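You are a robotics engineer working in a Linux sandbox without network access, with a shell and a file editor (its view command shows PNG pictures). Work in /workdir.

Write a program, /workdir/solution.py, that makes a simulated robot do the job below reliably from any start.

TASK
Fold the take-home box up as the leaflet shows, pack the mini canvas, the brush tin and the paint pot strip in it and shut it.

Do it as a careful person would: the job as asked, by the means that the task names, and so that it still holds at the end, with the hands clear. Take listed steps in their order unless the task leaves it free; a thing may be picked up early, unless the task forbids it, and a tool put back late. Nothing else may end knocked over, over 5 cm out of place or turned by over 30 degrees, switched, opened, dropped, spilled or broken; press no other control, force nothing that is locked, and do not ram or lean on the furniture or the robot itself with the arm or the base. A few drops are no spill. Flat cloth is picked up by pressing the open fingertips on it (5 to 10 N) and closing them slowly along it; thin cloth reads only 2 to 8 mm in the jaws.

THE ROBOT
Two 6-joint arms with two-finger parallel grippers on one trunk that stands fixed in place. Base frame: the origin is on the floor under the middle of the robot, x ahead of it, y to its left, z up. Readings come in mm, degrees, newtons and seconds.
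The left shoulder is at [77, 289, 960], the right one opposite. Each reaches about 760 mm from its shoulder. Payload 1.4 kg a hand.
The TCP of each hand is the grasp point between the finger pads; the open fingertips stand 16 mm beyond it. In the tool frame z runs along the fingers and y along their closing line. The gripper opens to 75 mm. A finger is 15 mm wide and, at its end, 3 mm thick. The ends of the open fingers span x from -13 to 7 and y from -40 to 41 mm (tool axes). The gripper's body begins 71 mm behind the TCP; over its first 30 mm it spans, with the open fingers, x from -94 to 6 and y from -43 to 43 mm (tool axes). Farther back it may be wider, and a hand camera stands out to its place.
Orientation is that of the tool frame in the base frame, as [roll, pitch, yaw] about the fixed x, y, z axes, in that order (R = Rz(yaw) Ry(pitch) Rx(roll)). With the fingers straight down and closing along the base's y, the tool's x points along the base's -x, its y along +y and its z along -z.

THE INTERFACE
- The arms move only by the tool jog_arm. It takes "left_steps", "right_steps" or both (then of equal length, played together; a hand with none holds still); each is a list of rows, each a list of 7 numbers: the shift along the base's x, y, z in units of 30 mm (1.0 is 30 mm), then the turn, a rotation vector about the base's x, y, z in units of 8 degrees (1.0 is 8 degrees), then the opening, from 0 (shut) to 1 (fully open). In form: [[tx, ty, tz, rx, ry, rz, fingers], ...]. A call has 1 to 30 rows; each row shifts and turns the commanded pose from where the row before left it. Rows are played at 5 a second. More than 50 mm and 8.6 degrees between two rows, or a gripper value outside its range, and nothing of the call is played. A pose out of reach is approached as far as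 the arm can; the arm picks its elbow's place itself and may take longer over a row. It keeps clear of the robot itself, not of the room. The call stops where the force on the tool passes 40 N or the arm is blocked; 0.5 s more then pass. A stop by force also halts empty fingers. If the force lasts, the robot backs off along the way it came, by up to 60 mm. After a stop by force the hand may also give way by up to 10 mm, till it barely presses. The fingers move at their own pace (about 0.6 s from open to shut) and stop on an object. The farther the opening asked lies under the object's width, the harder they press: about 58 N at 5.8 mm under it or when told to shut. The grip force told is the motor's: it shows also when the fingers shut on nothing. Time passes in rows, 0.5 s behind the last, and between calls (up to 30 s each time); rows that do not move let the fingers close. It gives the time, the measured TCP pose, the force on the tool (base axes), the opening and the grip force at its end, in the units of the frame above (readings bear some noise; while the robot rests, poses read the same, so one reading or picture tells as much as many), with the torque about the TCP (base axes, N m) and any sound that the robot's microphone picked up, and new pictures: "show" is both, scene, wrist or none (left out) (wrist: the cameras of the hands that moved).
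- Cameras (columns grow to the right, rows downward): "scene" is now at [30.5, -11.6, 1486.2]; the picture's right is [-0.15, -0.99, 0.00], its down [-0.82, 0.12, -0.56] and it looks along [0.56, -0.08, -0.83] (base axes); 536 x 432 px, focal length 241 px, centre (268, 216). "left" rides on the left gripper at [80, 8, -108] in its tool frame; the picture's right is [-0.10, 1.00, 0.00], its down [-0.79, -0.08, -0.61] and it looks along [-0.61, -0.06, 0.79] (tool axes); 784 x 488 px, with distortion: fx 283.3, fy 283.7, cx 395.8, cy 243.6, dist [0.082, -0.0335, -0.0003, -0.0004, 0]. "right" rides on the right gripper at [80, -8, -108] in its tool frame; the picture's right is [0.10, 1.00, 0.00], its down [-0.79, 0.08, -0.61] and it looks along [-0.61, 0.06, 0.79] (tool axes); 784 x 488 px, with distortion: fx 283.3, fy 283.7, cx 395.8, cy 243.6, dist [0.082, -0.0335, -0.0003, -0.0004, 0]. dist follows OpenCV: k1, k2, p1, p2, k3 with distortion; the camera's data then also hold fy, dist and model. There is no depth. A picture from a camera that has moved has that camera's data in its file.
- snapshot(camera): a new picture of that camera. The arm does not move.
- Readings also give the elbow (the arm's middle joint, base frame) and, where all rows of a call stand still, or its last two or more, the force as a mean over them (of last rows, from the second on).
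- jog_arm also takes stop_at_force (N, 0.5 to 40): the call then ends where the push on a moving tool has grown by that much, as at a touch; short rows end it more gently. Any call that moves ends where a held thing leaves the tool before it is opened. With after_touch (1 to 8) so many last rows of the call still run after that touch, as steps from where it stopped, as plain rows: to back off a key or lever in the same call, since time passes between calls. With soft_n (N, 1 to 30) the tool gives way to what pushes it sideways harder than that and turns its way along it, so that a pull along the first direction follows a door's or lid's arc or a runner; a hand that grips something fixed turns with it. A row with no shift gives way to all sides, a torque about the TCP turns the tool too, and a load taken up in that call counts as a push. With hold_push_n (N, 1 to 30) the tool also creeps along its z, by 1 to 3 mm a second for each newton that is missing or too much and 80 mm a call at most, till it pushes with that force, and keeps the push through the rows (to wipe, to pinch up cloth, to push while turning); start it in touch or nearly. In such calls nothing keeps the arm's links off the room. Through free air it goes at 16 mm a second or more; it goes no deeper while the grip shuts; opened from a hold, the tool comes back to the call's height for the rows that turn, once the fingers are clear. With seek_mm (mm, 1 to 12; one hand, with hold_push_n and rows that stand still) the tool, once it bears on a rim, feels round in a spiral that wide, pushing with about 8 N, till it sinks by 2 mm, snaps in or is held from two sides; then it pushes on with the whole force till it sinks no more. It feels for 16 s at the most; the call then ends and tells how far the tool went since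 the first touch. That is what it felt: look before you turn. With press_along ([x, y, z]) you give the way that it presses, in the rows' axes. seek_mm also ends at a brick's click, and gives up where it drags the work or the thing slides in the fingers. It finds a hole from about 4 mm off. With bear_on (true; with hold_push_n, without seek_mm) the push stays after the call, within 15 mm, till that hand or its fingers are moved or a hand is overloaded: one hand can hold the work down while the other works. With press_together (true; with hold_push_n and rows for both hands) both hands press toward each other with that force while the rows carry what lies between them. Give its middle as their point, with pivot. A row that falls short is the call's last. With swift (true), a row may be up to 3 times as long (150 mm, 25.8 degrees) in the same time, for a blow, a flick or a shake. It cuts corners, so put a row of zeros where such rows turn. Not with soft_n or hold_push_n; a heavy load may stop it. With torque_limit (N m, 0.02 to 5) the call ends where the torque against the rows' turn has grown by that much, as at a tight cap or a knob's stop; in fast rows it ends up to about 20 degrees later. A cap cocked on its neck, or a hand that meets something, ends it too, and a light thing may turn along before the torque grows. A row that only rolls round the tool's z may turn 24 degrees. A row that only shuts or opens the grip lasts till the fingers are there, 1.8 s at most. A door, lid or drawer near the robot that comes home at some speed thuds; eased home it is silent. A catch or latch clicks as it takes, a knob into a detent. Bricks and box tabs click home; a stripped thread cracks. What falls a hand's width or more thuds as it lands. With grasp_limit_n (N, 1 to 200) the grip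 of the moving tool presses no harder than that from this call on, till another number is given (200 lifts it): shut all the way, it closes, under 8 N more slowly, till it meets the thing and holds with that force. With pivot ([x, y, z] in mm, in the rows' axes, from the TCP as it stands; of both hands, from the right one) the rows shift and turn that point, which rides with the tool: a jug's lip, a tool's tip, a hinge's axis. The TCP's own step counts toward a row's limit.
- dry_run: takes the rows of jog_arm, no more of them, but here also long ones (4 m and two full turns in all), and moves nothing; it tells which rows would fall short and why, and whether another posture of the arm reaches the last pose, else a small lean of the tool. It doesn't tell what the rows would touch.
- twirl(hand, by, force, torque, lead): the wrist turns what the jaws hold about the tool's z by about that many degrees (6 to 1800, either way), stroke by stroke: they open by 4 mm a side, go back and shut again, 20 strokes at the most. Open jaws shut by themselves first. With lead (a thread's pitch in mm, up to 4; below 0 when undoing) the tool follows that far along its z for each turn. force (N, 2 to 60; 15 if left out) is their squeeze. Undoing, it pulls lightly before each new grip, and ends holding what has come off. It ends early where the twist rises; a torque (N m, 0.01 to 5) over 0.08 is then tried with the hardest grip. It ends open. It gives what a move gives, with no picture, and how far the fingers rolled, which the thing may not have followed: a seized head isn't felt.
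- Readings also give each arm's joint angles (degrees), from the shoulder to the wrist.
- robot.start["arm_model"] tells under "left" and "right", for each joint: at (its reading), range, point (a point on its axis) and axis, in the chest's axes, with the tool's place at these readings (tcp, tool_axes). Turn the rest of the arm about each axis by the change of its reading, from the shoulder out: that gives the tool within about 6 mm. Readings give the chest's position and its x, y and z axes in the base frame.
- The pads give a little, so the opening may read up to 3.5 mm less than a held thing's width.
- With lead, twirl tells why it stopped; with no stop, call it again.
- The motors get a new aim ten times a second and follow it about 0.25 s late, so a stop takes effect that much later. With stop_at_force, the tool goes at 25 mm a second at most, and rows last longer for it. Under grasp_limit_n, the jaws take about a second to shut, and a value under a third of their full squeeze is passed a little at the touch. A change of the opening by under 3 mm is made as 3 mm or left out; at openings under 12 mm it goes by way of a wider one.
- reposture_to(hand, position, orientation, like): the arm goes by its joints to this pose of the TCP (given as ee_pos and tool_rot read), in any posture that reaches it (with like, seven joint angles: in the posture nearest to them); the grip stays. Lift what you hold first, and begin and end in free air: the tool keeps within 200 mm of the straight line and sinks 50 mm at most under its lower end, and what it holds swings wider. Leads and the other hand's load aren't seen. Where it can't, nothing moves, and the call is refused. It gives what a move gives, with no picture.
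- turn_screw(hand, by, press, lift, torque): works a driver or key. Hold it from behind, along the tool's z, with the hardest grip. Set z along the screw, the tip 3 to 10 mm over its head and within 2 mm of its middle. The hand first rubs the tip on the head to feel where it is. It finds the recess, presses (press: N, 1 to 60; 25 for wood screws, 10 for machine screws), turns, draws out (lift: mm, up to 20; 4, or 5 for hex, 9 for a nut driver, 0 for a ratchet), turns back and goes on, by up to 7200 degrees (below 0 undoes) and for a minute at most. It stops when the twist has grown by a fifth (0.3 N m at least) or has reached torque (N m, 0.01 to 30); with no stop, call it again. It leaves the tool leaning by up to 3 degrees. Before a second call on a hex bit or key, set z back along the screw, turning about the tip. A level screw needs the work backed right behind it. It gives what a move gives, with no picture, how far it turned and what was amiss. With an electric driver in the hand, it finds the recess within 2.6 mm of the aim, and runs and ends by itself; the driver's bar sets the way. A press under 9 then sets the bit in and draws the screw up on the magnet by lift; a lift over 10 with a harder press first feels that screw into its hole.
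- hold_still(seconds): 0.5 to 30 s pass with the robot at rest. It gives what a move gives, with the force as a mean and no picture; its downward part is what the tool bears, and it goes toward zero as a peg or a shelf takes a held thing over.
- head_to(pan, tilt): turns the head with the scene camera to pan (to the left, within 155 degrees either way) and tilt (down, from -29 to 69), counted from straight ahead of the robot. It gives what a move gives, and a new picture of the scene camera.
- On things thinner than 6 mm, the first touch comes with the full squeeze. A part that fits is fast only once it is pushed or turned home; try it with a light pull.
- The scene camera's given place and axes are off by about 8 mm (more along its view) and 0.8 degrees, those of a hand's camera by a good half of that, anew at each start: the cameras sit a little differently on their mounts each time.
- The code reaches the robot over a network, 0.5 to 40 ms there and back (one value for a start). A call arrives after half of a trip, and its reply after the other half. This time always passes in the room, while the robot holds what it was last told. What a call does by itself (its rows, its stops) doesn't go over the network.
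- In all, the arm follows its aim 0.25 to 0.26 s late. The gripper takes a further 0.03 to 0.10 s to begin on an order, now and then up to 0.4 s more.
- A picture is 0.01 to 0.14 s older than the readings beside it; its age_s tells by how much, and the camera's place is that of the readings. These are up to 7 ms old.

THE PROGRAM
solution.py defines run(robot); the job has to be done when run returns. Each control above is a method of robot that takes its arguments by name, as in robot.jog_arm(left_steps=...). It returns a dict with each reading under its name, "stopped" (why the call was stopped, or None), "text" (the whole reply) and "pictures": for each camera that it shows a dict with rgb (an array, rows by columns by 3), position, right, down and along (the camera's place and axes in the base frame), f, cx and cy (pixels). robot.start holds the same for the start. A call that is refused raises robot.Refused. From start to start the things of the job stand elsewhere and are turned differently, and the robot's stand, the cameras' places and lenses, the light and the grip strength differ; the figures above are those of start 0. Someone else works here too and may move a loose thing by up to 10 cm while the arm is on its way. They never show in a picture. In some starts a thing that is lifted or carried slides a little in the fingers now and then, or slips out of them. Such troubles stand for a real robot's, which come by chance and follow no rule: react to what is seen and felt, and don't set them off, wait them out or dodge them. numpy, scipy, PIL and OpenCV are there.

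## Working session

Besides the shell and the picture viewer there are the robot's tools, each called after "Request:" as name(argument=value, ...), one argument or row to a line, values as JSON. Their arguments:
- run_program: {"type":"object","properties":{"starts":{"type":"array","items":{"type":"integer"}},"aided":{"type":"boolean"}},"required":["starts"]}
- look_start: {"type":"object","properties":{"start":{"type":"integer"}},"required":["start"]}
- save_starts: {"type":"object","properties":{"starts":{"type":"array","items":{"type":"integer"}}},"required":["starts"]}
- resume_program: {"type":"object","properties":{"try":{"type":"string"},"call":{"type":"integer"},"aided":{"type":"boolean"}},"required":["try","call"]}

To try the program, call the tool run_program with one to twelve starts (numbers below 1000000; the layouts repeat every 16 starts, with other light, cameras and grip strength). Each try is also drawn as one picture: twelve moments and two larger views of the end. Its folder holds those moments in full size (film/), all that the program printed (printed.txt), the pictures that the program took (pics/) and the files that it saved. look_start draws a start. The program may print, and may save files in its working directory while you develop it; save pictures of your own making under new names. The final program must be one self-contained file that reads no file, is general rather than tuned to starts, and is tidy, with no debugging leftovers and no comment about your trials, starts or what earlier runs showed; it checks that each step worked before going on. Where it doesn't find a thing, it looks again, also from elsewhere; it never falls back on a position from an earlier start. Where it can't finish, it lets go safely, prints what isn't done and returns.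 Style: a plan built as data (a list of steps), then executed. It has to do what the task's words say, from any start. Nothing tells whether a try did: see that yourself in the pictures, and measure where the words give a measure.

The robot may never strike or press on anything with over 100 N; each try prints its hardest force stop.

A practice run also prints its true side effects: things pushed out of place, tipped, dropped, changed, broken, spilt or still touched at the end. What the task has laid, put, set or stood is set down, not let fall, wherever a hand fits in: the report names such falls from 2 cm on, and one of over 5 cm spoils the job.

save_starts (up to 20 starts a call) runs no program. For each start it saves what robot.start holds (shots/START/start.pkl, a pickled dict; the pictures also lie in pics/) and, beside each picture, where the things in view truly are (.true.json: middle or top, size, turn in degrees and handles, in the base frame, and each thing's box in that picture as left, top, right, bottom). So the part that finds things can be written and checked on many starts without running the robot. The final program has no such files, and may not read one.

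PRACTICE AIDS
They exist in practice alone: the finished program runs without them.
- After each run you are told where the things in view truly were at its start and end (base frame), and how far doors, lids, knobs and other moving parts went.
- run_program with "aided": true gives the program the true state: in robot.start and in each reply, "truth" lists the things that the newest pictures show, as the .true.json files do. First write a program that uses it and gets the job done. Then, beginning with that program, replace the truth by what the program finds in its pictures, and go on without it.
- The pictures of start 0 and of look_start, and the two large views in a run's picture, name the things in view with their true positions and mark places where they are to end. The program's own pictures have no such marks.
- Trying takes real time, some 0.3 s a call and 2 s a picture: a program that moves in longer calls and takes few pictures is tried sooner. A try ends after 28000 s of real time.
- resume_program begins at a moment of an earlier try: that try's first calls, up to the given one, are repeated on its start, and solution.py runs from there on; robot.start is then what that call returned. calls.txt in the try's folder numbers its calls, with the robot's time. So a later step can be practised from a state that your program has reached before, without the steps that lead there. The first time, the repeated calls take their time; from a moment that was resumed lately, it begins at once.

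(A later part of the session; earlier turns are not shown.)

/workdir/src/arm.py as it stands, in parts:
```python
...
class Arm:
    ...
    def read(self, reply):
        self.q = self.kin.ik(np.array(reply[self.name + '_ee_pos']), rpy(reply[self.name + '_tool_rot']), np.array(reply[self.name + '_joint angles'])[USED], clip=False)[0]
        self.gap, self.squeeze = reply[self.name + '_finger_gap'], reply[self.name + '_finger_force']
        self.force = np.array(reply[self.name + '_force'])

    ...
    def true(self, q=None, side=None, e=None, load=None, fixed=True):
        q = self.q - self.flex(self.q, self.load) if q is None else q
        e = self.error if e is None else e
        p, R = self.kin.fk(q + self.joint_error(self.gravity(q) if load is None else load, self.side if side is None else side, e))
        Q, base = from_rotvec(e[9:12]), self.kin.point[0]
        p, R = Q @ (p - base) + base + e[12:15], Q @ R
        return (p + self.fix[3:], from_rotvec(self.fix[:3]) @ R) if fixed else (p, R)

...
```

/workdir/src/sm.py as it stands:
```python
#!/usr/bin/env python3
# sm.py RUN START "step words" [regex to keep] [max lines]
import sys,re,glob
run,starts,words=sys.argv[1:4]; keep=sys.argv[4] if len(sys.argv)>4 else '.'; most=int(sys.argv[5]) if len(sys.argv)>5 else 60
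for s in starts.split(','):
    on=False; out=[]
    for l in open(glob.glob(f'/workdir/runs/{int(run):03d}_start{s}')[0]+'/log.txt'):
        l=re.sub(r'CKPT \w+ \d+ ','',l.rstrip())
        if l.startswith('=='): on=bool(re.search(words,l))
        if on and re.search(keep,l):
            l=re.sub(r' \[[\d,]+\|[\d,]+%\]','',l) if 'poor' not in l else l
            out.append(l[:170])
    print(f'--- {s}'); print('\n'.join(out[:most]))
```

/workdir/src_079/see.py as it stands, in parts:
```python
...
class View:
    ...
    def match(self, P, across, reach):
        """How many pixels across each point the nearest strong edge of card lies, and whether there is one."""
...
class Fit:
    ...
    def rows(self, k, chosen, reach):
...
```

```bash
cd /workdir/src; cat > pz.py <<'E'
import sys,re,glob,pickle,numpy as np
run=int(sys.argv[1]); rows=[]
for d in sorted(glob.glob(f'/workdir/runs/{run:03d}_start*')):
    try: log={e['n']:e for e in pickle.load(open(d+'/log.pkl','rb'))}
    except Exception: continue
    L=open(d+'/log.txt').read().split('\n')
    for i,l in enumerate(L):
        m=re.match(r'(\d+) stroke (\w+) from (-?\d+): (.*\])',l)
        if not m or int(m[3])>14: continue
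        top=next((x for x in L[i:i+9] if ' top r' in x),None)
        if not top: continue
        n=int(top.split()[0]); C=[log[k] for k in range(int(m[1])+1,n+1) if 'grasp_limit_n' in log[k]['kw']]
        ok=float(re.search(r'g=[\d.]+/(\d+)',top)[1])>5
        rows.append((m[2],d.split('start')[1],ok,m[4].split()[-1][:-1],' '.join(f"{c['right_finger_gap']:.1f}/{c['right_finger_force']:.0f}" for c in C),re.search(r'e=\S+',top)[0]))
for r in sorted(rows,key=lambda r:r[:2]):
    if r[0] in sys.argv[2:]: print(r[0],r[1],'OK' if r[2] else '--',*r[3:])
E
python3 pz.py 82 sideF sideN | awk '{k=$1$2$3; c[k]++; if(c[k]<=2) print}'; grep -n "def pinch_plan" -A14 ../src_079/job2.py | cut -c1-220; grep -n "went = " -B3 -A6 ../src_079/job2.py | head -24 | cut -c1-200
```

```text
sideF 0 -- 1 46.0/0 45.6/0 41.3/0 e=3,3,-2/0,-0,-1
sideF 0 -- 1 47.2/0 47.6/0 41.0/0 e=10,8,1/4,-0,-2
sideF 0 OK 1 51.5/15 51.1/11 48.4/14 e=-0,-0,4/2,2,-2
sideF 10 -- 1 53.6/15 52.9/11 41.8/0 e=-0,0,0/-0,0,-0
sideF 10 -- 1 46.6/0 46.2/0 41.1/0 e=7,1,-7/0,-2,0
sideF 10 OK 1 56.2/14 55.9/11 47.4/15 e=7,1,-3/1,-1,-0
sideF 11 OK 1 50.6/15 49.5/8 48.4/14 e=11,-0,-3/1,-2,-1
sideF 12 -- 1 55.2/14 54.6/11 40.9/0 e=7,-0,-6/1,-2,0
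sideF 12 -- 1 55.4/14 54.9/10 41.2/0 e=7,-0,-5/1,-1,0
sideF 12 OK 1 58.2/14 57.4/9 47.9/16 e=5,0,-2/0,0,-0
sideF 14 -- 1 54.5/15 54.0/12 40.9/0 e=7,-3,-6/1,-2,-0
sideF 14 OK 1 53.4/14 52.9/12 48.3/15 e=7,-2,-3/-0,-1,-1
sideF 2 OK 1 53.6/12 52.9/10 48.5/16 e=8,0,-3/-0,-1,-0
sideF 3 -- 1 54.6/14 54.1/12 42.2/0 e=-0,0,0/0,0,-0
sideF 3 OK 1 53.8/14 53.2/11 48.2/15 e=4,-1,-3/0,-1,0
sideF 5 -- 1 54.2/14 53.5/11 40.6/0 e=7,-2,-7/0,-2,1
sideF 5 -- 1 56.0/15 55.3/12 41.3/0 e=7,-1,-6/1,-1,0
sideF 5 OK 1 53.5/14 52.8/12 48.3/15 e=10,0,-1/-1,-1,-1
sideF 6 -- 1 54.1/14 53.7/12 42.5/0 e=11,1,-6/1,-2,-0
sideF 6 OK 1 53.2/14 52.8/12 48.2/15 e=7,2,-2/0,-0,-1
sideF 9 -- 1 52.7/13 49.6/11 42.5/0 e=-0,-0,0/0,0,-0
sideF 9 -- 1 47.3/0 46.9/0 42.8/0 e=7,-3,-8/-1,-2,1
sideF 9 OK 1 50.3/11 50.0/10 48.3/16 e=14,2,-5/0,-1,-1
sideN 10 -- 1 47.7/1 47.0/0 42.9/0 e=5,0,-5/-0,0,-0
sideN 10 -- 1 47.7/2 46.6/0 42.5/0 e=4,1,-5/0,0,-1
sideN 10 OK 1 48.1/7 48.1/7 47.7/15 e=5,0,-3/-0,-0,-1
sideN 11 -- 1 56.1/2 e=0,0,0/0,0,0
sideN 11 -- 1 47.5/1 46.9/0 40.7/0 e=3,-0,-7/1,-1,-1
sideN 11 OK 1 49.3/15 49.3/14 46.2/11 e=3,1,-2/0,0,0
sideN 12 OK -1 57.4/15 56.8/12 48.4/12 e=-0,-0,-1/0,0,-1
sideN 14 -- 1 57.1/14 56.5/11 43.5/0 e=-3,1,-5/0,0,-0
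sideN 2 -- 1 58.0/15 57.3/10 41.4/0 e=-5,1,-5/-0,1,-0
sideN 2 OK 1 57.5/12 56.8/7 48.3/17 e=-1,0,-2/-0,0,-0
sideN 3 OK -1 53.1/14 52.6/12 47.6/13 e=1,-1,-1/0,-1,-0
sideN 5 OK 1 54.2/14 53.9/11 48.3/12 e=2,2,-2/1,-0,-0
sideN 6 -- 1 65.8/0 e=0,0,0/-0,-0,-0
sideN 6 OK 1 53.5/13 52.8/10 48.6/16 e=2,0,-1/0,-1,0
sideN 9 -- 1 45.6/2 44.9/0 40.5/0 e=-5,-1,-8/-1,3,-1
sideN 9 -- 1 54.7/13 54.1/10 41.5/0 e=-5,1,-8/1,1,-1
sideN 9 OK 1 52.4/5 e=-0,-0,0/-0,-0,-0
sideN 9 OK 1 48.3/11 47.9/12 47.9/18 e=1,2,-4/-2,2,1
20:    def pinch_plan(self, name, aim, tilt, R0):
21-        """Pinches a flat panel between its crease and its edge and tips it up."""
22-        at, w = self.roller(name, R0), FLAPS[name][2]
23-
24-        def shut(gap, *rest):
25-            return at((gap - w) / 2 + 1, -3.5, gap, *rest)
26-
27-        land = [shut(w + 13, w + 13, 0), shut(w + 13, w + 13, 10, -250), shut(w + 4, w + 3, 10, -250), shut(w + 4, None, PRESS, -500)]
28-        land += [shut(w + 1.5, w - 7, PRESS, -500)] * 5
29-        turn = [at(1, t, w + 1, w - 7, np.interp(t, [15, 40], [PRESS, 14]), min(420, 40 + 20 * t), 4) for t in np.linspace(3, tilt, int(tilt / 6) + 1)]
30-        back = [at(1, tilt, w + 1, w + 6, 8), at(3, tilt * 0.7, w + 8, 75, 3), at(8, 10, 75, 75, 0)]
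31-        return land, turn, back, tilt + 3
32-
33-    def roll_plan(self, name, aim, tilt, R0):
34-        """One fingertip holds the card down inside the crease while the other finger rolls the raised panel over."""
71-        _, land, turn, back, *chosen = max(options, key=lambda option: option[0])
72-        self.tell(f'stroke {name} from {self.box.angle[name]:.0f}: {np.round(chosen)}')
73-        self.approach(h, land[0], land[0][2], gap=5)
74:        went = self.rig.move({h: land}, speed=6, grasp_limit_n=PINCH if flat else SQUEEZE) and self.rig.move({h: turn}, speed=20)
75-        self.tell('top', h)
76-        self.rig.wait(4)
77-        if went and self.rig.move({h: back}, speed=15, grasp_limit_n=200):
78-            self.lift_off(h)
79-        else:
80-            self.let_go(h, self.rig.arm[h].gap + 15, back=40)
```

```bash
cd /workdir/src; grep -n "PINCH" ../src_079/const.py; for r in 77 78 79; do python3 pz.py $r sideF sideN wingF wingN flap | awk '{k=$1$2$3; c[k]++; if(c[k]<=2) printf "%s; ", $1" "$2" "$3" "$4" "$5" "$6}'; echo; done; python3 pz.py 82 wingF wingN flap | awk '{k=$1$2$3; c[k]++; if(c[k]<=2) print}'; python3 - <<'E'
import json
for t in json.load(open('/workdir/shots/3/pics/000_scene.true.json'))['things']:
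    if 'take-home' in t['name']: print(t['name'][14:],t.get('size'),end='; ')
E
```

```text
15:PRESS, ROLL_TORQUE, PINCH, SQUEEZE, PULL = 20.0, 250.0, 22, 9, 5.0


flap 3 -- 1 45.8/19 e=-26,-9,-3/-3,8,-0; flap 3 -- 1 41.9/18 e=-0,0,0/-0,-0,0; sideF 14 -- 1 51.6/19 e=13,1,-5/3,-2,-1; sideF 14 OK 1 49.9/21 e=14,1,-2/1,-1,-0; sideF 3 -- 1 53.3/19 e=9,3,-7/1,-2,-0; sideF 3 OK 1 51.6/19 e=12,1,-3/1,-2,-1; sideF 3 OK 1 49.7/20 e=9,3,-4/1,-1,-0; sideF 6 OK 1 53.0/19 e=11,2,-3/1,-1,-1; sideF 6 OK 1 50.8/18 e=4,1,-2/0,0,0; sideF 9 -- 1 53.0/18 e=14,4,-5/2,-2,-0; sideF 9 OK 1 52.4/18 e=12,3,-2/1,-2,-1; sideN 14 OK 1 48.2/14 e=1,3,-2/0,-0,0; sideN 3 OK -1 49.3/12 e=1,-1,-1/-0,-0,-0; sideN 6 OK -1 49.1/17 e=3,1,-1/0,-1,-0; wingF 14 -- 1 47.0/20 e=7,-1,-2/0,0,0; wingF 3 -- 1 46.7/20 e=6,2,-6/1,1,-1; wingF 3 -- 1 35.9/0 e=-0,-0,0/0,0,0; wingF 3 OK 1 43.3/19 e=9,0,-4/0,-1,0; wingN 14 -- -1 36.0/0 e=8,-17,-20/-4,-1,-2; wingN 3 OK -1 39.0/13 e=3,-1,1/-0,-1,-0; 
flap 12 OK 1 49.8/13 49.3/10 37.8/11 e=-1,3,2/2,0,0
flap 2 -- 1 50.4/13 49.9/10 35.4/0 e=-1,-1,-4/-0,0,0
flap 2 OK 1 43.0/13 42.3/11 35.4/9 e=-3,2,-0/1,1,0
flap 3 OK 1 48.8/13 48.2/11 38.2/11 e=3,1,1/1,-0,0
flap 9 -- 1 47.6/10 46.9/8 33.3/0 e=-1,-1,-6/-1,-0,0
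flap 9 OK 1 46.2/11 45.6/8 39.4/15 e=2,1,-2/1,-1,-0
wingF 12 -- 1 48.7/14 48.2/11 33.6/0 e=6,-0,-6/-0,-1,1
wingF 12 -- 1 48.2/13 47.9/11 33.3/0 e=7,-2,-6/-0,-1,1
wingF 12 OK -1 43.1/14 42.6/13 37.0/12 e=3,1,-1/0,0,0
wingF 2 -- 1 46.0/13 45.5/10 32.4/0 e=11,-3,-6/0,-2,-0
wingF 2 -- 1 45.8/12 45.3/10 32.9/0 e=10,-2,-8/-1,-2,0
wingF 2 OK 1 43.7/14 43.2/12 40.2/16 e=5,-3,-3/0,-1,0
wingF 3 -- 1 47.3/14 46.8/11 32.3/0 e=-0,-0,0/0,-0,0
wingF 3 -- 1 49.4/14 49.0/12 32.6/0 e=-0,-0,0/0,0,0
wingF 3 OK 1 46.4/13 45.8/10 40.2/15 e=6,0,-3/0,-2,0
wingF 9 -- 1 47.3/13 46.2/7 33.0/0 e=9,3,-9/1,-1,-1
wingF 9 -- 1 48.3/14 47.9/11 32.0/0 e=8,3,-8/1,-1,-1
wingF 9 OK 1 50.7/16 47.6/6 40.5/14 e=8,2,-4/1,0,-1
wingN 3 -- -1 39.0/7 35.4/0 31.3/0 e=5,-1,-5/-0,-0,0
wingN 3 -- -1 38.7/10 36.0/0 30.9/0 e=3,-0,-5/-0,-0,0
wingN 3 OK -1 43.0/14 42.5/11 40.5/15 e=2,-1,-1/-0,-1,0
wingN 9 OK -1 41.1/16 40.8/12 36.7/11 e=3,-1,-1/-0,0,-0
 [173.0, 183.0, 3.0]; inside [146.0, 146.0]; inner wall None; right side None; wall top None; right front ear None; front wall None; right back ear None; back wall None; left front ear None; left side None; right lid wing None; 
```

```bash
cd /workdir/runs; for s in 3 9 2; do ../src/sm.py 82 $s "wing|flap" '^\d+ (stroke|top|look)|!|TROU' 400 | awk '/stroke/{split($5,a,":"); on=(a[1]>14)} on||/---/' | sed 's/ off=[^ ]*//; s/ box=\([0-9-]*,[0-9-]*\),[0-9,]*/ b=\1/' | cut -c1-110 | head -30; done
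```

```text
--- 3
484 stroke flap from 34: [102.  25.   0.   1.]
490 top r -1,304,11 e=-1,-2,-1/0,0,0 F=0,4,23 g=30.8/0 flap=107
498 look bearF:98/93 top:90/82 inner:90/97 flap:62/58 flap=58 b=381,-159
548 stroke wingF from 34: [156.  44.   0.   1.]
   ! 555 stopped in row 18 (right hand): the arm was blocked (hand on something
556 top r -65,212,10 e=-0,0,0/0,0,-0 F=-1,-1,0 g=7.4/2 wingF=127 b=365,-157
564 look bearF:98/93 top:90/82 inner:90/97 wingF:65/71 wingF=71 b=337,-159
564 stroke wingF from 65: [164.  35.   0.   1.]
   ! 570 stopped in row 22 (right hand): the arm was blocked; the commanded pos
   ! 571 stopped in row 1 (right hand): the held thing left the tool; the comma
572 top r -66,217,16 e=-5,0,4/0,1,0 F=-0,-1,2 g=8.5/0 wingF=118 b=334,-158
580 look bearF:98/93 top:90/82 inner:90/97 wingF:110/81 wingF=81 b=328,-155
603 look bearF:99/93 top:90/82 inner:90/97 wingF:120/81
662 stroke wingN from 24: [150.  40.   0.   1.]
668 top r 70,215,9 e=7,-0,0/-0,-2,-0 F=5,1,19 g=8.9/4 wingN=145
676 look bearF:98/93 top:90/82 inner:90/97 wingF:133/80 wingN=83
676 stroke wingN from 83: [164.  35.   0.   1.]
683 top r 53,216,9 e=5,1,1/0,-1,-0 F=5,1,22 g=12.1/7 wingN=162
691 look bearF:98/93 top:90/82 inner:90/97 wingF:134/80 wingN=95
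--- 9
771 stroke flap from 37: [102.  25.   0.   1.]
777 top r 3,307,8 e=2,2,-3/0,-1,-0 F=-1,5,22 g=34.3/0 flap=101
785 look bearF:99/94 top:90/81 inner:90/98 flap:62/57 flap=57
976 stroke wingF from 27: [153.  44.   0.   1.]
983 top r -65,216,14 e=-3,1,6/1,3,0 F=6,-5,26 g=37.7/7 wingF=75 b=355,-158
991 look top:90/80 inner:90/99 wingF:31/40 wingF=40 b=357,-168
991 stroke wingF from 31: [155.  44.   0.   1.]
997 top r -57,216,4 e=3,1,-5/-0,1,-0 F=-3,0,13 g=7.8/1 flap=56 wingF=135 b=346,-167
1005 look top:90/80 inner:90/99 wingF:72/77 wingF=77 b=351,-169
1005 stroke wingF from 72: [164.  35.   0.   1.]
1011 top r -51,217,8 e=-2,2,-0/0,2,-0 F=4,-3,20 g=8.2/12 wingF=143 b=344,-167
1019 look top:90/80 inner:90/99 wingF=87 b=346,-168
1019 stroke wingF from 85: [164.  35.   0.   1.]
1025 top r -45,216,4 e=3,1,-4/0,1,-0 F=2,-2,18 g=12.2/10 wingF=156 b=340,-167
1033 look top:90/80 inner:90/99 wingF=92 b=343,-169
1057 look top:90/80 inner:90/99 b=392,-161
1070 look top:90/80 inner:90/99 b=407,-156
1085 stroke wingN from 24: [152.  44.   0.  -1.]
1091 top r 69,215,17 e=6,-0,9/-0,-2,0 F=1,2,23 g=39.8/7 wingN=105
1099 look bearF:98/94 top:90/80 inner:90/99 wingN=82 b=403,-155
1099 stroke wingN from 79: [164.  35.   0.   1.]
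1105 top r 53,214,7 e=4,-1,-1/-1,-2,-1 F=4,0,16 g=11.2/10 wingN=162
1113 look top:90/80 inner:90/99 wingF:88/92 wingN=95
--- 2
716 stroke wingF from 30: [154.  44.   0.   1.]
723 top r -66,208,16 e=-5,-6,8/-1,2,1 F=5,-4,21 g=36.8/11 wingF=76 b=390,-166
731 look bearF:99/94 top:90/83 inner:90/96 flap:47/37 wingF=40 b=397,-173
731 stroke wingF from 41: [159.  44.   0.   1.]
   ! 737 stopped in row 19 (right hand): the arm was blocked; the commanded pos
738 top r -61,211,8 e=-1,0,1/0,0,0 F=-1,-1,0 g=7.8/2 wingF=126 b=385,-173
   ! 744  heard: thud
753 TROUBLE the box is not to be seen
764 stroke wingF from 41: [159.  44.   0.   1.]
767 TROUBLE the box has moved
780 stroke wingF from 41: [159.  44.   0.   1.]
783 TROUBLE the box has moved
```

```bash
cd /workdir/src; cat see.py | sed -n 1,200p; cat lk.py
```

```text
GLARE = 0.3  # pixels by which a bright face spreads over its edge

def sample_edges(step=5.0):
    """Points along the panels' outlines: panel, place, outward normal, and whether they lie on the panel's hinge."""
    rows = []
    for k, (name, (parent, _, _, outline)) in enumerate(PANELS.items()):
        outline = np.array(outline, float)
        for a, b in zip(outline, np.roll(outline, -1, 0)):
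            length = np.linalg.norm(b - a)
            n, count = np.array([b[1] - a[1], a[0] - b[0]]) / length, int(length / step + 0.3)
            for s in (np.arange(count) + 0.5) / max(count, 1):
                p = a + s * (b - a)
                if not any(q[0] == name and inside(q[3], p + n) for q in PANELS.values()):
                    rows.append((k, *p, 0, *n, 0, parent is not None and inside(PANELS[parent][3], p + n)))
    rows = np.array(rows, float)
    return rows[:, 0].astype(int), rows[:, 1:4], rows[:, 4:7], rows[:, 7] > 0

EDGE_PANEL, EDGE_AT, EDGE_OUT, EDGE_FOLD = sample_edges()
PANEL_WALLS = [ConvexHull(p[3]).equations for p in PANELS.values()]

def on_panels(names):
    return np.isin(EDGE_PANEL, [list(PANELS).index(n) for n in names])

def lookup(image, uv):
    """The pixels nearest to these places; zero outside the picture."""
    u, v = np.rint(uv[..., 0]).astype(int), np.rint(uv[..., 1]).astype(int)
    ok = (u >= 0) & (v >= 0) & (u < image.shape[1]) & (v < image.shape[0])
    return image[v * ok, u * ok] * ok.reshape(ok.shape + (1,) * (image.ndim - 2))

def grown(mask, by):
    return cv2.dilate(mask.astype(np.float32), cv2.getStructuringElement(cv2.MORPH_ELLIPSE, (2 * by + 1,) * 2))

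def blurred(image, sigma):
    return cv2.GaussianBlur(image.astype(np.float32), (0, 0), sigma)

class View:
    """A picture made ready for finding card: the card is yellower than the table, and the robot is grey."""

    def __init__(self, cam, near, doubt):
        self.cam, self.doubt = cam, np.repeat(doubt, 3)
        self.pixel = np.linalg.norm(cam.t - near) / cam.f[0]
        self.fine = 1 if self.pixel > 2 else 2
        level = np.log(blurred(cam.rgb, 0.6 * self.fine) + 8)
        tint = level[..., :2] - level[..., 1:]
        grey = tint[(cam.mask > 0) & (np.abs(tint).sum(2) < 0.18) & (level[..., 1] < 5.45)]
        red, yellow = (tint - np.median(grey, 0) if len(grey) else tint).transpose(2, 0, 1)
        self.colour = np.dstack([np.sqrt(blurred(cam.rgb[..., 1], 0.5 * self.fine) + 8) / 5, 1.5 * red, 1.5 * yellow])
        self.red, self.yellow, self.warmth, hue = red, yellow, red + yellow, 0.6 * yellow - red
        around = cam.project(near + np.mgrid[-150:151:10, -300:301:10, 0:1].reshape(3, -1).T)
        hues = lookup(hue, around)[lookup(self.warmth * (cam.mask == 0), around) > 0.2]
        table = min(np.percentile(hues, 30), np.percentile(hues, 90) - 0.11) if len(hues) > 20 else -0.1
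        self.cold = (self.warmth < 0.13) | (cam.mask > 0)
        self.card = np.clip((hue - table - 0.04) / 0.05, 0, 1) * ~self.cold
        self.free = 1 - grown(self.cold, 2 * self.fine)
        self.free[:3] = self.free[-3:] = self.free[:, :3] = self.free[:, -3:] = 0
        gx, gy = (cv2.Sobel(self.colour, cv2.CV_32F, *d) * self.fine / 8 for d in ((1, 0), (0, 1)))
        xx, xy, yy = (gx * gx).sum(2), (gx * gy).sum(2), (gy * gy).sum(2)
        near_card = grown(blurred(self.card, 0.6 * self.fine), 2 * self.fine)
        self.grain = np.dstack([xx - yy, 2 * xy]) * (self.free * near_card / (xx + yy + 0.05 ** 2))[..., None]

    def edge_map(self, blur_mm):
        """For each pixel the direction of the card's edge there (as a doubled angle), and whether it is in plain view."""
        sigma = max(0.7, blur_mm / self.pixel)
        return np.dstack([blurred(self.grain, sigma) * max(1, sigma / self.fine), self.free])

    def edges(self, box, chosen=True, **angles):
        """The edge points that should show: their numbers, places, and the picture's direction across them."""
        eye = self.cam.t
        R, t = (np.array(a) for a in zip(*box.world_frames(**angles).values()))
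        bend = np.array([0] + [angles.get(n, box.angle[n]) for n in HINGES])
        i = np.nonzero(chosen & (~EDGE_FOLD | (bend[EDGE_PANEL] > 35)))[0]
        k = EDGE_PANEL[i]
        eyes = np.einsum('kji,kj->ki', R, eye - t)
        P = np.einsum('nij,nj->ni', R[k], EDGE_AT[i] + CARD * (eyes[k, 2:] > CARD / 2) * Z) + t[k]
        out = np.einsum('nij,nj->ni', R[k], EDGE_OUT[i])
        uv = self.cam.project(P)
        along = self.cam.project(P + np.cross(R[k, :, 2], out)) - uv
        across = along[:, ::-1] * [1, -1] / (np.linalg.norm(along, axis=1, keepdims=True) + 1e-9)
        rays = np.stack([P, P + 4 * out]) - eye
        far = np.linalg.norm(rays, axis=-1)
        first, what = np.full(far.shape, 1e9), np.full(far.shape, -1)
        for j, walls in enumerate(PANEL_WALLS):
            d = rays @ R[j]
            s = (CARD / 2 - eyes[j, 2]) / (d[..., 2] + 1e-9)
            hit = ((eyes[j, :2] + s[..., None] * d[..., :2]) @ walls[:, :2].T + walls[:, 2]).max(-1) < 1.5
            hit &= (k != j) & (s > 0) & (s * far < first)
            first[hit], what[hit] = (s * far)[hit], j
        upward = R[:, 2, 2] * np.sign(eyes[:, 2])
        alike = (what[1] >= 0) & (np.abs(upward[what[1]] - upward[k]) < 0.25) & (out[:, 2] < 0.6)
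        ok = (first[0] > far[0] - 7) & ~alike & ((P - eye) @ self.cam.R[:, 2] > 30) & (np.linalg.norm(along, axis=1) * self.pixel > 0.25)
        return i[ok], P[ok], across[ok]

    def support(self, edge_map, P, across):
        """How well the picture bears out edges at these points."""
        seen = lookup(edge_map, self.cam.project(P))
        agree = seen[..., 0] * (across[:, 0] ** 2 - across[:, 1] ** 2) + seen[..., 1] * 2 * across[:, 0] * across[:, 1]
        return ((np.clip(agree, 0, 0.7) - 0.2) * seen[..., 2]).sum(-1)

    def match(self, P, across, reach):
        """How many pixels across each point the nearest strong edge of card lies, and whether there is one."""
        uv = self.cam.project(P)
        steps = np.arange(-reach - 1, reach + 1.01, 0.5)
        line = (uv[:, None] + steps[:, None] * across[:, None]).astype(np.float32)
        grain = cv2.remap(self.grain, line[..., 0], line[..., 1], cv2.INTER_LINEAR)[:, 1:-1]
        colour = cv2.remap(self.colour, line[..., 0], line[..., 1], cv2.INTER_LINEAR)
        agree = grain[..., 0] * (across[:, :1] ** 2 - across[:, 1:] ** 2) + grain[..., 1] * 2 * across[:, :1] * across[:, 1:]
        rise = np.linalg.norm(colour[:, 2:] - colour[:, :-2], axis=2)
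        a, b, c = rise[:, :-2], rise[:, 1:-1], rise[:, 2:]
        score = np.where((b >= a) & (b >= c) & (agree[:, 1:-1] > 0.3), b / (1 + (steps[2:-2] / reach) ** 2), 0)
        n, j = np.arange(len(P)), score.argmax(1)
        between = 0.25 * (a - c)[n, j] / np.minimum((a - 2 * b + c)[n, j], -1e-6)
        between += GLARE * np.sign(colour[n, j + 4, 0] - colour[n, j, 0])
        return steps[2:-2][j] + between, score[n, j] > 0, lookup(self.free, uv) > 0

def search_place(box, views, chosen, span, turn):
    """Slides and turns the box to where its edges fit the pictures best."""
    step = 3.0 if span < 50 else 5.0
    shifts = np.mgrid[-span:span + 1:step, -span:span + 1:step, 0:1].reshape(3, -1).T
    turns = np.arange(-turn, turn + 0.1, step / 2)
    score = np.zeros((len(turns), len(shifts))) - (shifts ** 2).sum(1) / span ** 2
    for view in views:
        _, P, across = view.edges(box, chosen)
        every, edge_map = 1 + len(P) // 150, view.edge_map(step * 0.7)
        for row, a in zip(score, turns):
            row += view.support(edge_map, (P[::every] - box.t) @ rot(Z, a).T + box.t + shifts[:, None], across[::every])
    a, s = np.unravel_index(score.argmax(), score.shape)
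    return np.r_[shifts[s, :2], turns[a]]

def search_angles(box, views, ranges, step):
    """The angles of some hinges at which the panels that hang on them fit the pictures best."""
    first = next(iter(ranges))
    chosen = on_panels(carried(first)) & ~(on_panels([first]) & EDGE_FOLD) if len(ranges) == 1 else True
    maps = [view.edge_map(max(1.3, step / 2.5)) for view in views]

    def score(angles):
        support = sum(view.support(edge_map, *view.edges(box, chosen, **angles)[1:]) for view, edge_map in zip(views, maps))
        return support - sum(abs(a - box.angle[name]) for name, a in angles.items()) / 40

    return max((dict(zip(ranges, a)) for a in product(*(np.arange(low, high + 0.1, step) for low, high in ranges.values()))), key=score)

class Fit:
    """Fits the box's place, its hinges and the cameras' errors to the edges in some pictures."""

    def __init__(self, box, views, place_doubt=(30, 30, 10)):
        self.box, self.views = box, views
        self.moved = np.zeros(3 + len(HINGES) + 6 * len(views))
        self.doubt = np.r_[place_doubt, [5.0 if box.angle[n] > 8 else 0.3 for n in HINGES], np.ravel([v.doubt for v in views])]

    def camera_part(self, k):
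        return slice(3 + len(HINGES) + 6 * k, 9 + len(HINGES) + 6 * k)

    def shift(self, d):
        self.moved += d
        self.box.place += d[:3]
        for name, by in zip(HINGES, d[3:]):
            self.box.angle[name] += by
        for k, view in enumerate(self.views):
            view.cam.nudge(d[self.camera_part(k)])

    def rows(self, k, chosen, reach):
        view, box = self.views[k], self.box
        i, P, across = view.edges(box, chosen)
        J = np.zeros((len(i), len(self.moved)))
        if len(i) == 0:
            return J, np.zeros(0), 0
        off, found, free = view.match(P, across, max(1.5 * view.fine, np.ceil(reach / view.pixel)))
        uv = view.cam.project(P)
        g = np.stack([((view.cam.project(P + 0.1 * e) - uv) * across).sum(1) * 10 for e in np.eye(3)], 1)

        def turning(about):
            return np.radians(np.cross(P - about, g))

        J[:, :2], J[:, 2] = g[:, :2], turning(box.t)[:, 2]
        for j, (name, (R, t)) in enumerate(list(box.world_frames().items())[1:]):
            _, point, axis, _ = PANELS[name]
            J[:, 3 + j] = turning(R @ [*point, CARD / 2] + t) @ R @ [*axis, 0] * on_panels(carried(name))[i]
        J[:, self.camera_part(k)] = -np.c_[turning(view.cam.pivot), g]
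        noise = 0.35 * view.fine * (1 + (P[:, 2] > TABLE + 5) + EDGE_FOLD[i])
        return (J / noise[:, None])[found & free], (off / noise)[found & free], free.sum()

    def refine(self, reaches, chosen=True):
        for reach in reaches:
            parts = [self.rows(k, chosen, reach) for k in range(len(self.views))]
            J, r = np.vstack([p[0] for p in parts]), np.concatenate([p[1] for p in parts])
            d = np.zeros(len(self.moved))
            for scale in np.geomspace(max(2, reach), max(1.5, reach / 5), 4):
                weight = 0.15 / (1 + ((r - J @ d) / scale) ** 2)
                self.knowledge = J.T @ (J * weight[:, None]) + np.diag(self.doubt ** -2)
                d = np.linalg.solve(self.knowledge, J.T @ (weight * r) - self.moved / self.doubt ** 2)
            self.shift(d)
        self.hits = np.array([(np.abs(p[1] - p[0] @ d) < 2).sum() for p in parts])
        self.share = self.hits / np.maximum(1, [p[2] for p in parts])

    def unexplained(self, name):
        """Whether the pictures fail to show a panel's free edges where they are thought to be."""
        parts = [self.rows(k, on_panels([name]) & ~EDGE_FOLD, 2) for k in range(len(self.views))]
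        shown = sum(p[2] for p in parts)
        return shown >= 10 and sum((np.abs(p[1]) < 2).sum() for p in parts) < 0.35 * shown

    def loosen(self, name, low, high):
exec(open('head.py').read()); exec(open('load.py').read())
for f in ('const','job1'): exec(compile(open(f+'.py').read(),f+'.py','exec'))
def mkview(r):
    cam=Cam.__new__(Cam); vars(cam).update(deepcopy(r['cam']))
    return View(cam,np.r_[r['prior']['place'][:2],TABLE],tuple(r['doubt']))
def cases(run,s):
    L=pickle.load(open(rundir(run,s)+'/looks.pkl','rb')); out=[]
    for i,r in enumerate(L):
        if r['kind']=='look':
            vs=L[i+1:i+2+len(r['hands'])]
            nxt=next((v for v in L[i+2+len(r['hands']):i+4+len(r['hands'])] if v['kind']=='view' and v['name']!='scene'),None)
            if nxt is not None and (max(abs(nxt['truth'][k]-vs[-1]['truth'][k]) for k in vs[-1]['truth'])>2 or np.abs(np.array(nxt['tbox']['centre'])-vs[-1]['tbox']['centre']).max()>1): nxt=None
            out.append(dict(id=(run,s,vs[-1]['n']),views=vs,next=nxt,k=r['k'],prior=vs[0]['prior'],truth=vs[-1]['truth'],tbox=vs[-1]['tbox'],offset=vs[-1]['offset']))
    return out
def worker(c):
    w=Worker(type('R',(),dict(clicks=0))); w.box=Box(*c['prior']['place'],c['prior']['angle']); w.tell=lambda *a,**k: None
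    return w
def errs(c,box,lim=6): return {k:(round(box.angle[k]),round(v)) for k,v in c['truth'].items() if abs(box.angle[k]-v)>lim}
```

```bash
cd /workdir/src; wc -l *.py b.sh; cat const.py; cat plan0.py; cat plan.py; cat b.sh
```

```text
   347 arm.py
    48 cam.py
    23 const.py
     1 cur.py
    72 devjob.py
     5 head.py
   455 job1.py
   289 job2.py
   113 job3.py
    71 kin.py
    18 lk.py
    26 load.py
   108 mock.py
    77 model.py
    30 plan.py
    19 plan0.py
    16 pz.py
     1 resume.py
   240 see.py
    13 sm.py
    62 spy.py
    13 st.py
    16 t1.py
    19 t2.py
    16 t3.py
    76 things.py
    16 b.sh
  2190 total
WORK_Y, WORK_YAW = -160.0, 182.0
# Where the hands look at the flat blank from: place in its frame, outward tilt, roll.
SIGHTINGS = {
    'right': [((20, 100, 100), 10, 0), ((60, 0, 90), 25, 70), ((20, 30, 90), 15, -70), ((60, 160, 90), -10, 0)],
    'left': [((30, -20, 110), 0, -30), ((20, -70, 100), 15, -90), ((60, -70, 90), 5, 30), ((70, -130, 90), 0, -30)],
}

PACK_Y = -90.0
# Panels that are creased against the table: middle of the hinge, way out from it and width.
FLAPS = {
    'sideN': ((86.4, 0), (1, 0), 53.3), 'sideF': ((-86.4, 0), (-1, 0), 53.3),
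    'wingN': ((82.5, 215), (1, 0), 43.5), 'wingF': ((-82.5, 215), (-1, 0), 43.5),
    'flap': ((0, 316), (0, 1), 45.0),
}
# Where the box lies for that, by the way out: its best x, its least x, and how far it keeps in from the table's edge.
STATIONS = {(1, 0): (405, 385, 114), (-1, 0): (378, 335, 62), (0, 1): (388, 362, 74)}
PRESS, ROLL_TORQUE, PULL = 20.0, 250.0, 5.0
# Where the things go in the box (x in its frame).
SLOTS = {'brush tin': 13.0, 'mini canvas': -39.0, 'paint pot strip': 53.0}
# Ways to grip a thing, the plainest first: askew to it, pitched along it, rolled, the hand's way round.
GRIPS = sorted(product((0, 15, -15, 30, -30, 45, -45), (0, 8, -8, 15, -15, 22, -22, 30, -30, 37, -37), (0, 8, -8), (0, 180)),
               key=lambda g: 0.7 * abs(g[0]) + abs(g[1]) + 2 * abs(g[2]))
CLOSING = (60, 50, 40, 30, 22, 15, 8, 0, 0, 0, 0)
Step = namedtuple('Step', 'what action args done tries', defaults=((), None, 3))

def perform(job, step):
    """Tries a step until its check passes."""
    trouble = 'it did not come out right'
    for _ in range(step.tries):
        if step.done and step.done(job):
            return
        try:
            step.action(job, *step.args)
            if not step.done:
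                return
        except Trouble as reason:
            trouble = reason
            job.tell(f'TROUBLE {reason}')
            with suppress(Trouble):
                job.start_over()
    if not (step.done and step.done(job)):
        raise Trouble(trouble)

def bending(what, action, name, rest, least, tries):
    return Step(what, action, (name, rest), lambda job: job.bent(**{name: least}), tries)

PLAN = [
    Step('find the blank and the things to pack', Job.survey),
    Step('find the hands', Job.find_hands),
    Step('make room', Job.make_room, done=lambda job: not job.in_the_way(), tries=4),
    Step('lay the blank straight', Job.lay_straight),
    Step('calibrate the left hand', Job.calibrate, ('left',)),
    Step('calibrate the right hand', Job.calibrate, ('right',)),
    bending('fold the far side up', Job.crease, 'sideF', 80, 50, 12),
    bending('make the far side stand', Job.overturn, 'sideF', 80, 70, 4),
    bending('fold the near side up', Job.crease, 'sideN', 80, 70, 12),
    bending('turn the near back ear in', Job.tuck, 'bearN', 95, 78, 4),
    bending('turn the far back ear in', Job.tuck, 'bearF', 95, 78, 4),
    bending('turn the far front ear in', Job.tuck, 'fearF', 84, 68, 4),
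    bending('turn the near front ear in', Job.tuck, 'fearN', 82, 68, 4),
    Step('crease the wall top', Job.bend_top, done=lambda job: job.bent(top=27), tries=4),
    Step('fold the front wall up and roll it over the ears till the tabs click', Job.close_front, done=Job.fast, tries=5),
    bending('fold the flap in', Job.crease, 'flap', 55, 38, 12),
    bending('fold the far wing in', Job.crease, 'wingF', 93, 85, 14),
    bending('fold the near wing in', Job.crease, 'wingN', 93, 85, 14),
    bending('keep the near back ear in', Job.tuck, 'bearN', 96, 88, 2),
    bending('keep the far back ear in', Job.tuck, 'bearF', 96, 88, 2),
    Step('bring the tub within reach of both hands', Job.present),
    *(Step(f'pack the {name}', Job.pack, (name,), lambda job, name=name: job.packed(name), 5) for name in SLOTS),
    Step('fold the back wall up', Job.raise_lid, done=lambda job: job.bent(back=18)),
    Step('shut the lid', Job.shut_lid, done=lambda job: job.box.angle['back'] + job.box.angle['lid'] > 174, tries=4),
]
#!/bin/bash
# b.sh "RUN:start:CK ..."|-  < run-body ; S="layouts for the mock"
cd /workdir/src; cat > cur.py
if [ "$1" = "-" ]; then echo > resume.py; else python3 - $1 <<'P'
import sys,glob,base64,zlib,pickle
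out=[]
for spec in sys.argv[1:]:
    r=spec.split(':'); d=glob.glob(f'/workdir/runs/{int(r[0]):03d}_start{r[1]}')[0]
    b=open(f'{d}/ck_{r[2]}.pkl','rb').read()
    out.append(base64.b64encode(zlib.compress(b)).decode())
    print(d.split('/')[-1],'call',pickle.loads(b)['n'])
open('resume.py','w').write('RESUME = %r\n'%out)
P
fi
cat head.py kin.py cam.py model.py see.py things.py arm.py const.py job1.py job2.py job3.py plan0.py plan.py spy.py devjob.py resume.py cur.py > ../solution.py; python3 -m py_compile ../solution.py
OMP_NUM_THREADS=1 OPENBLAS_NUM_THREADS=1 python3 mock.py $S 2>&1 | tail -${TAIL:-25} | cut -c1-200
```

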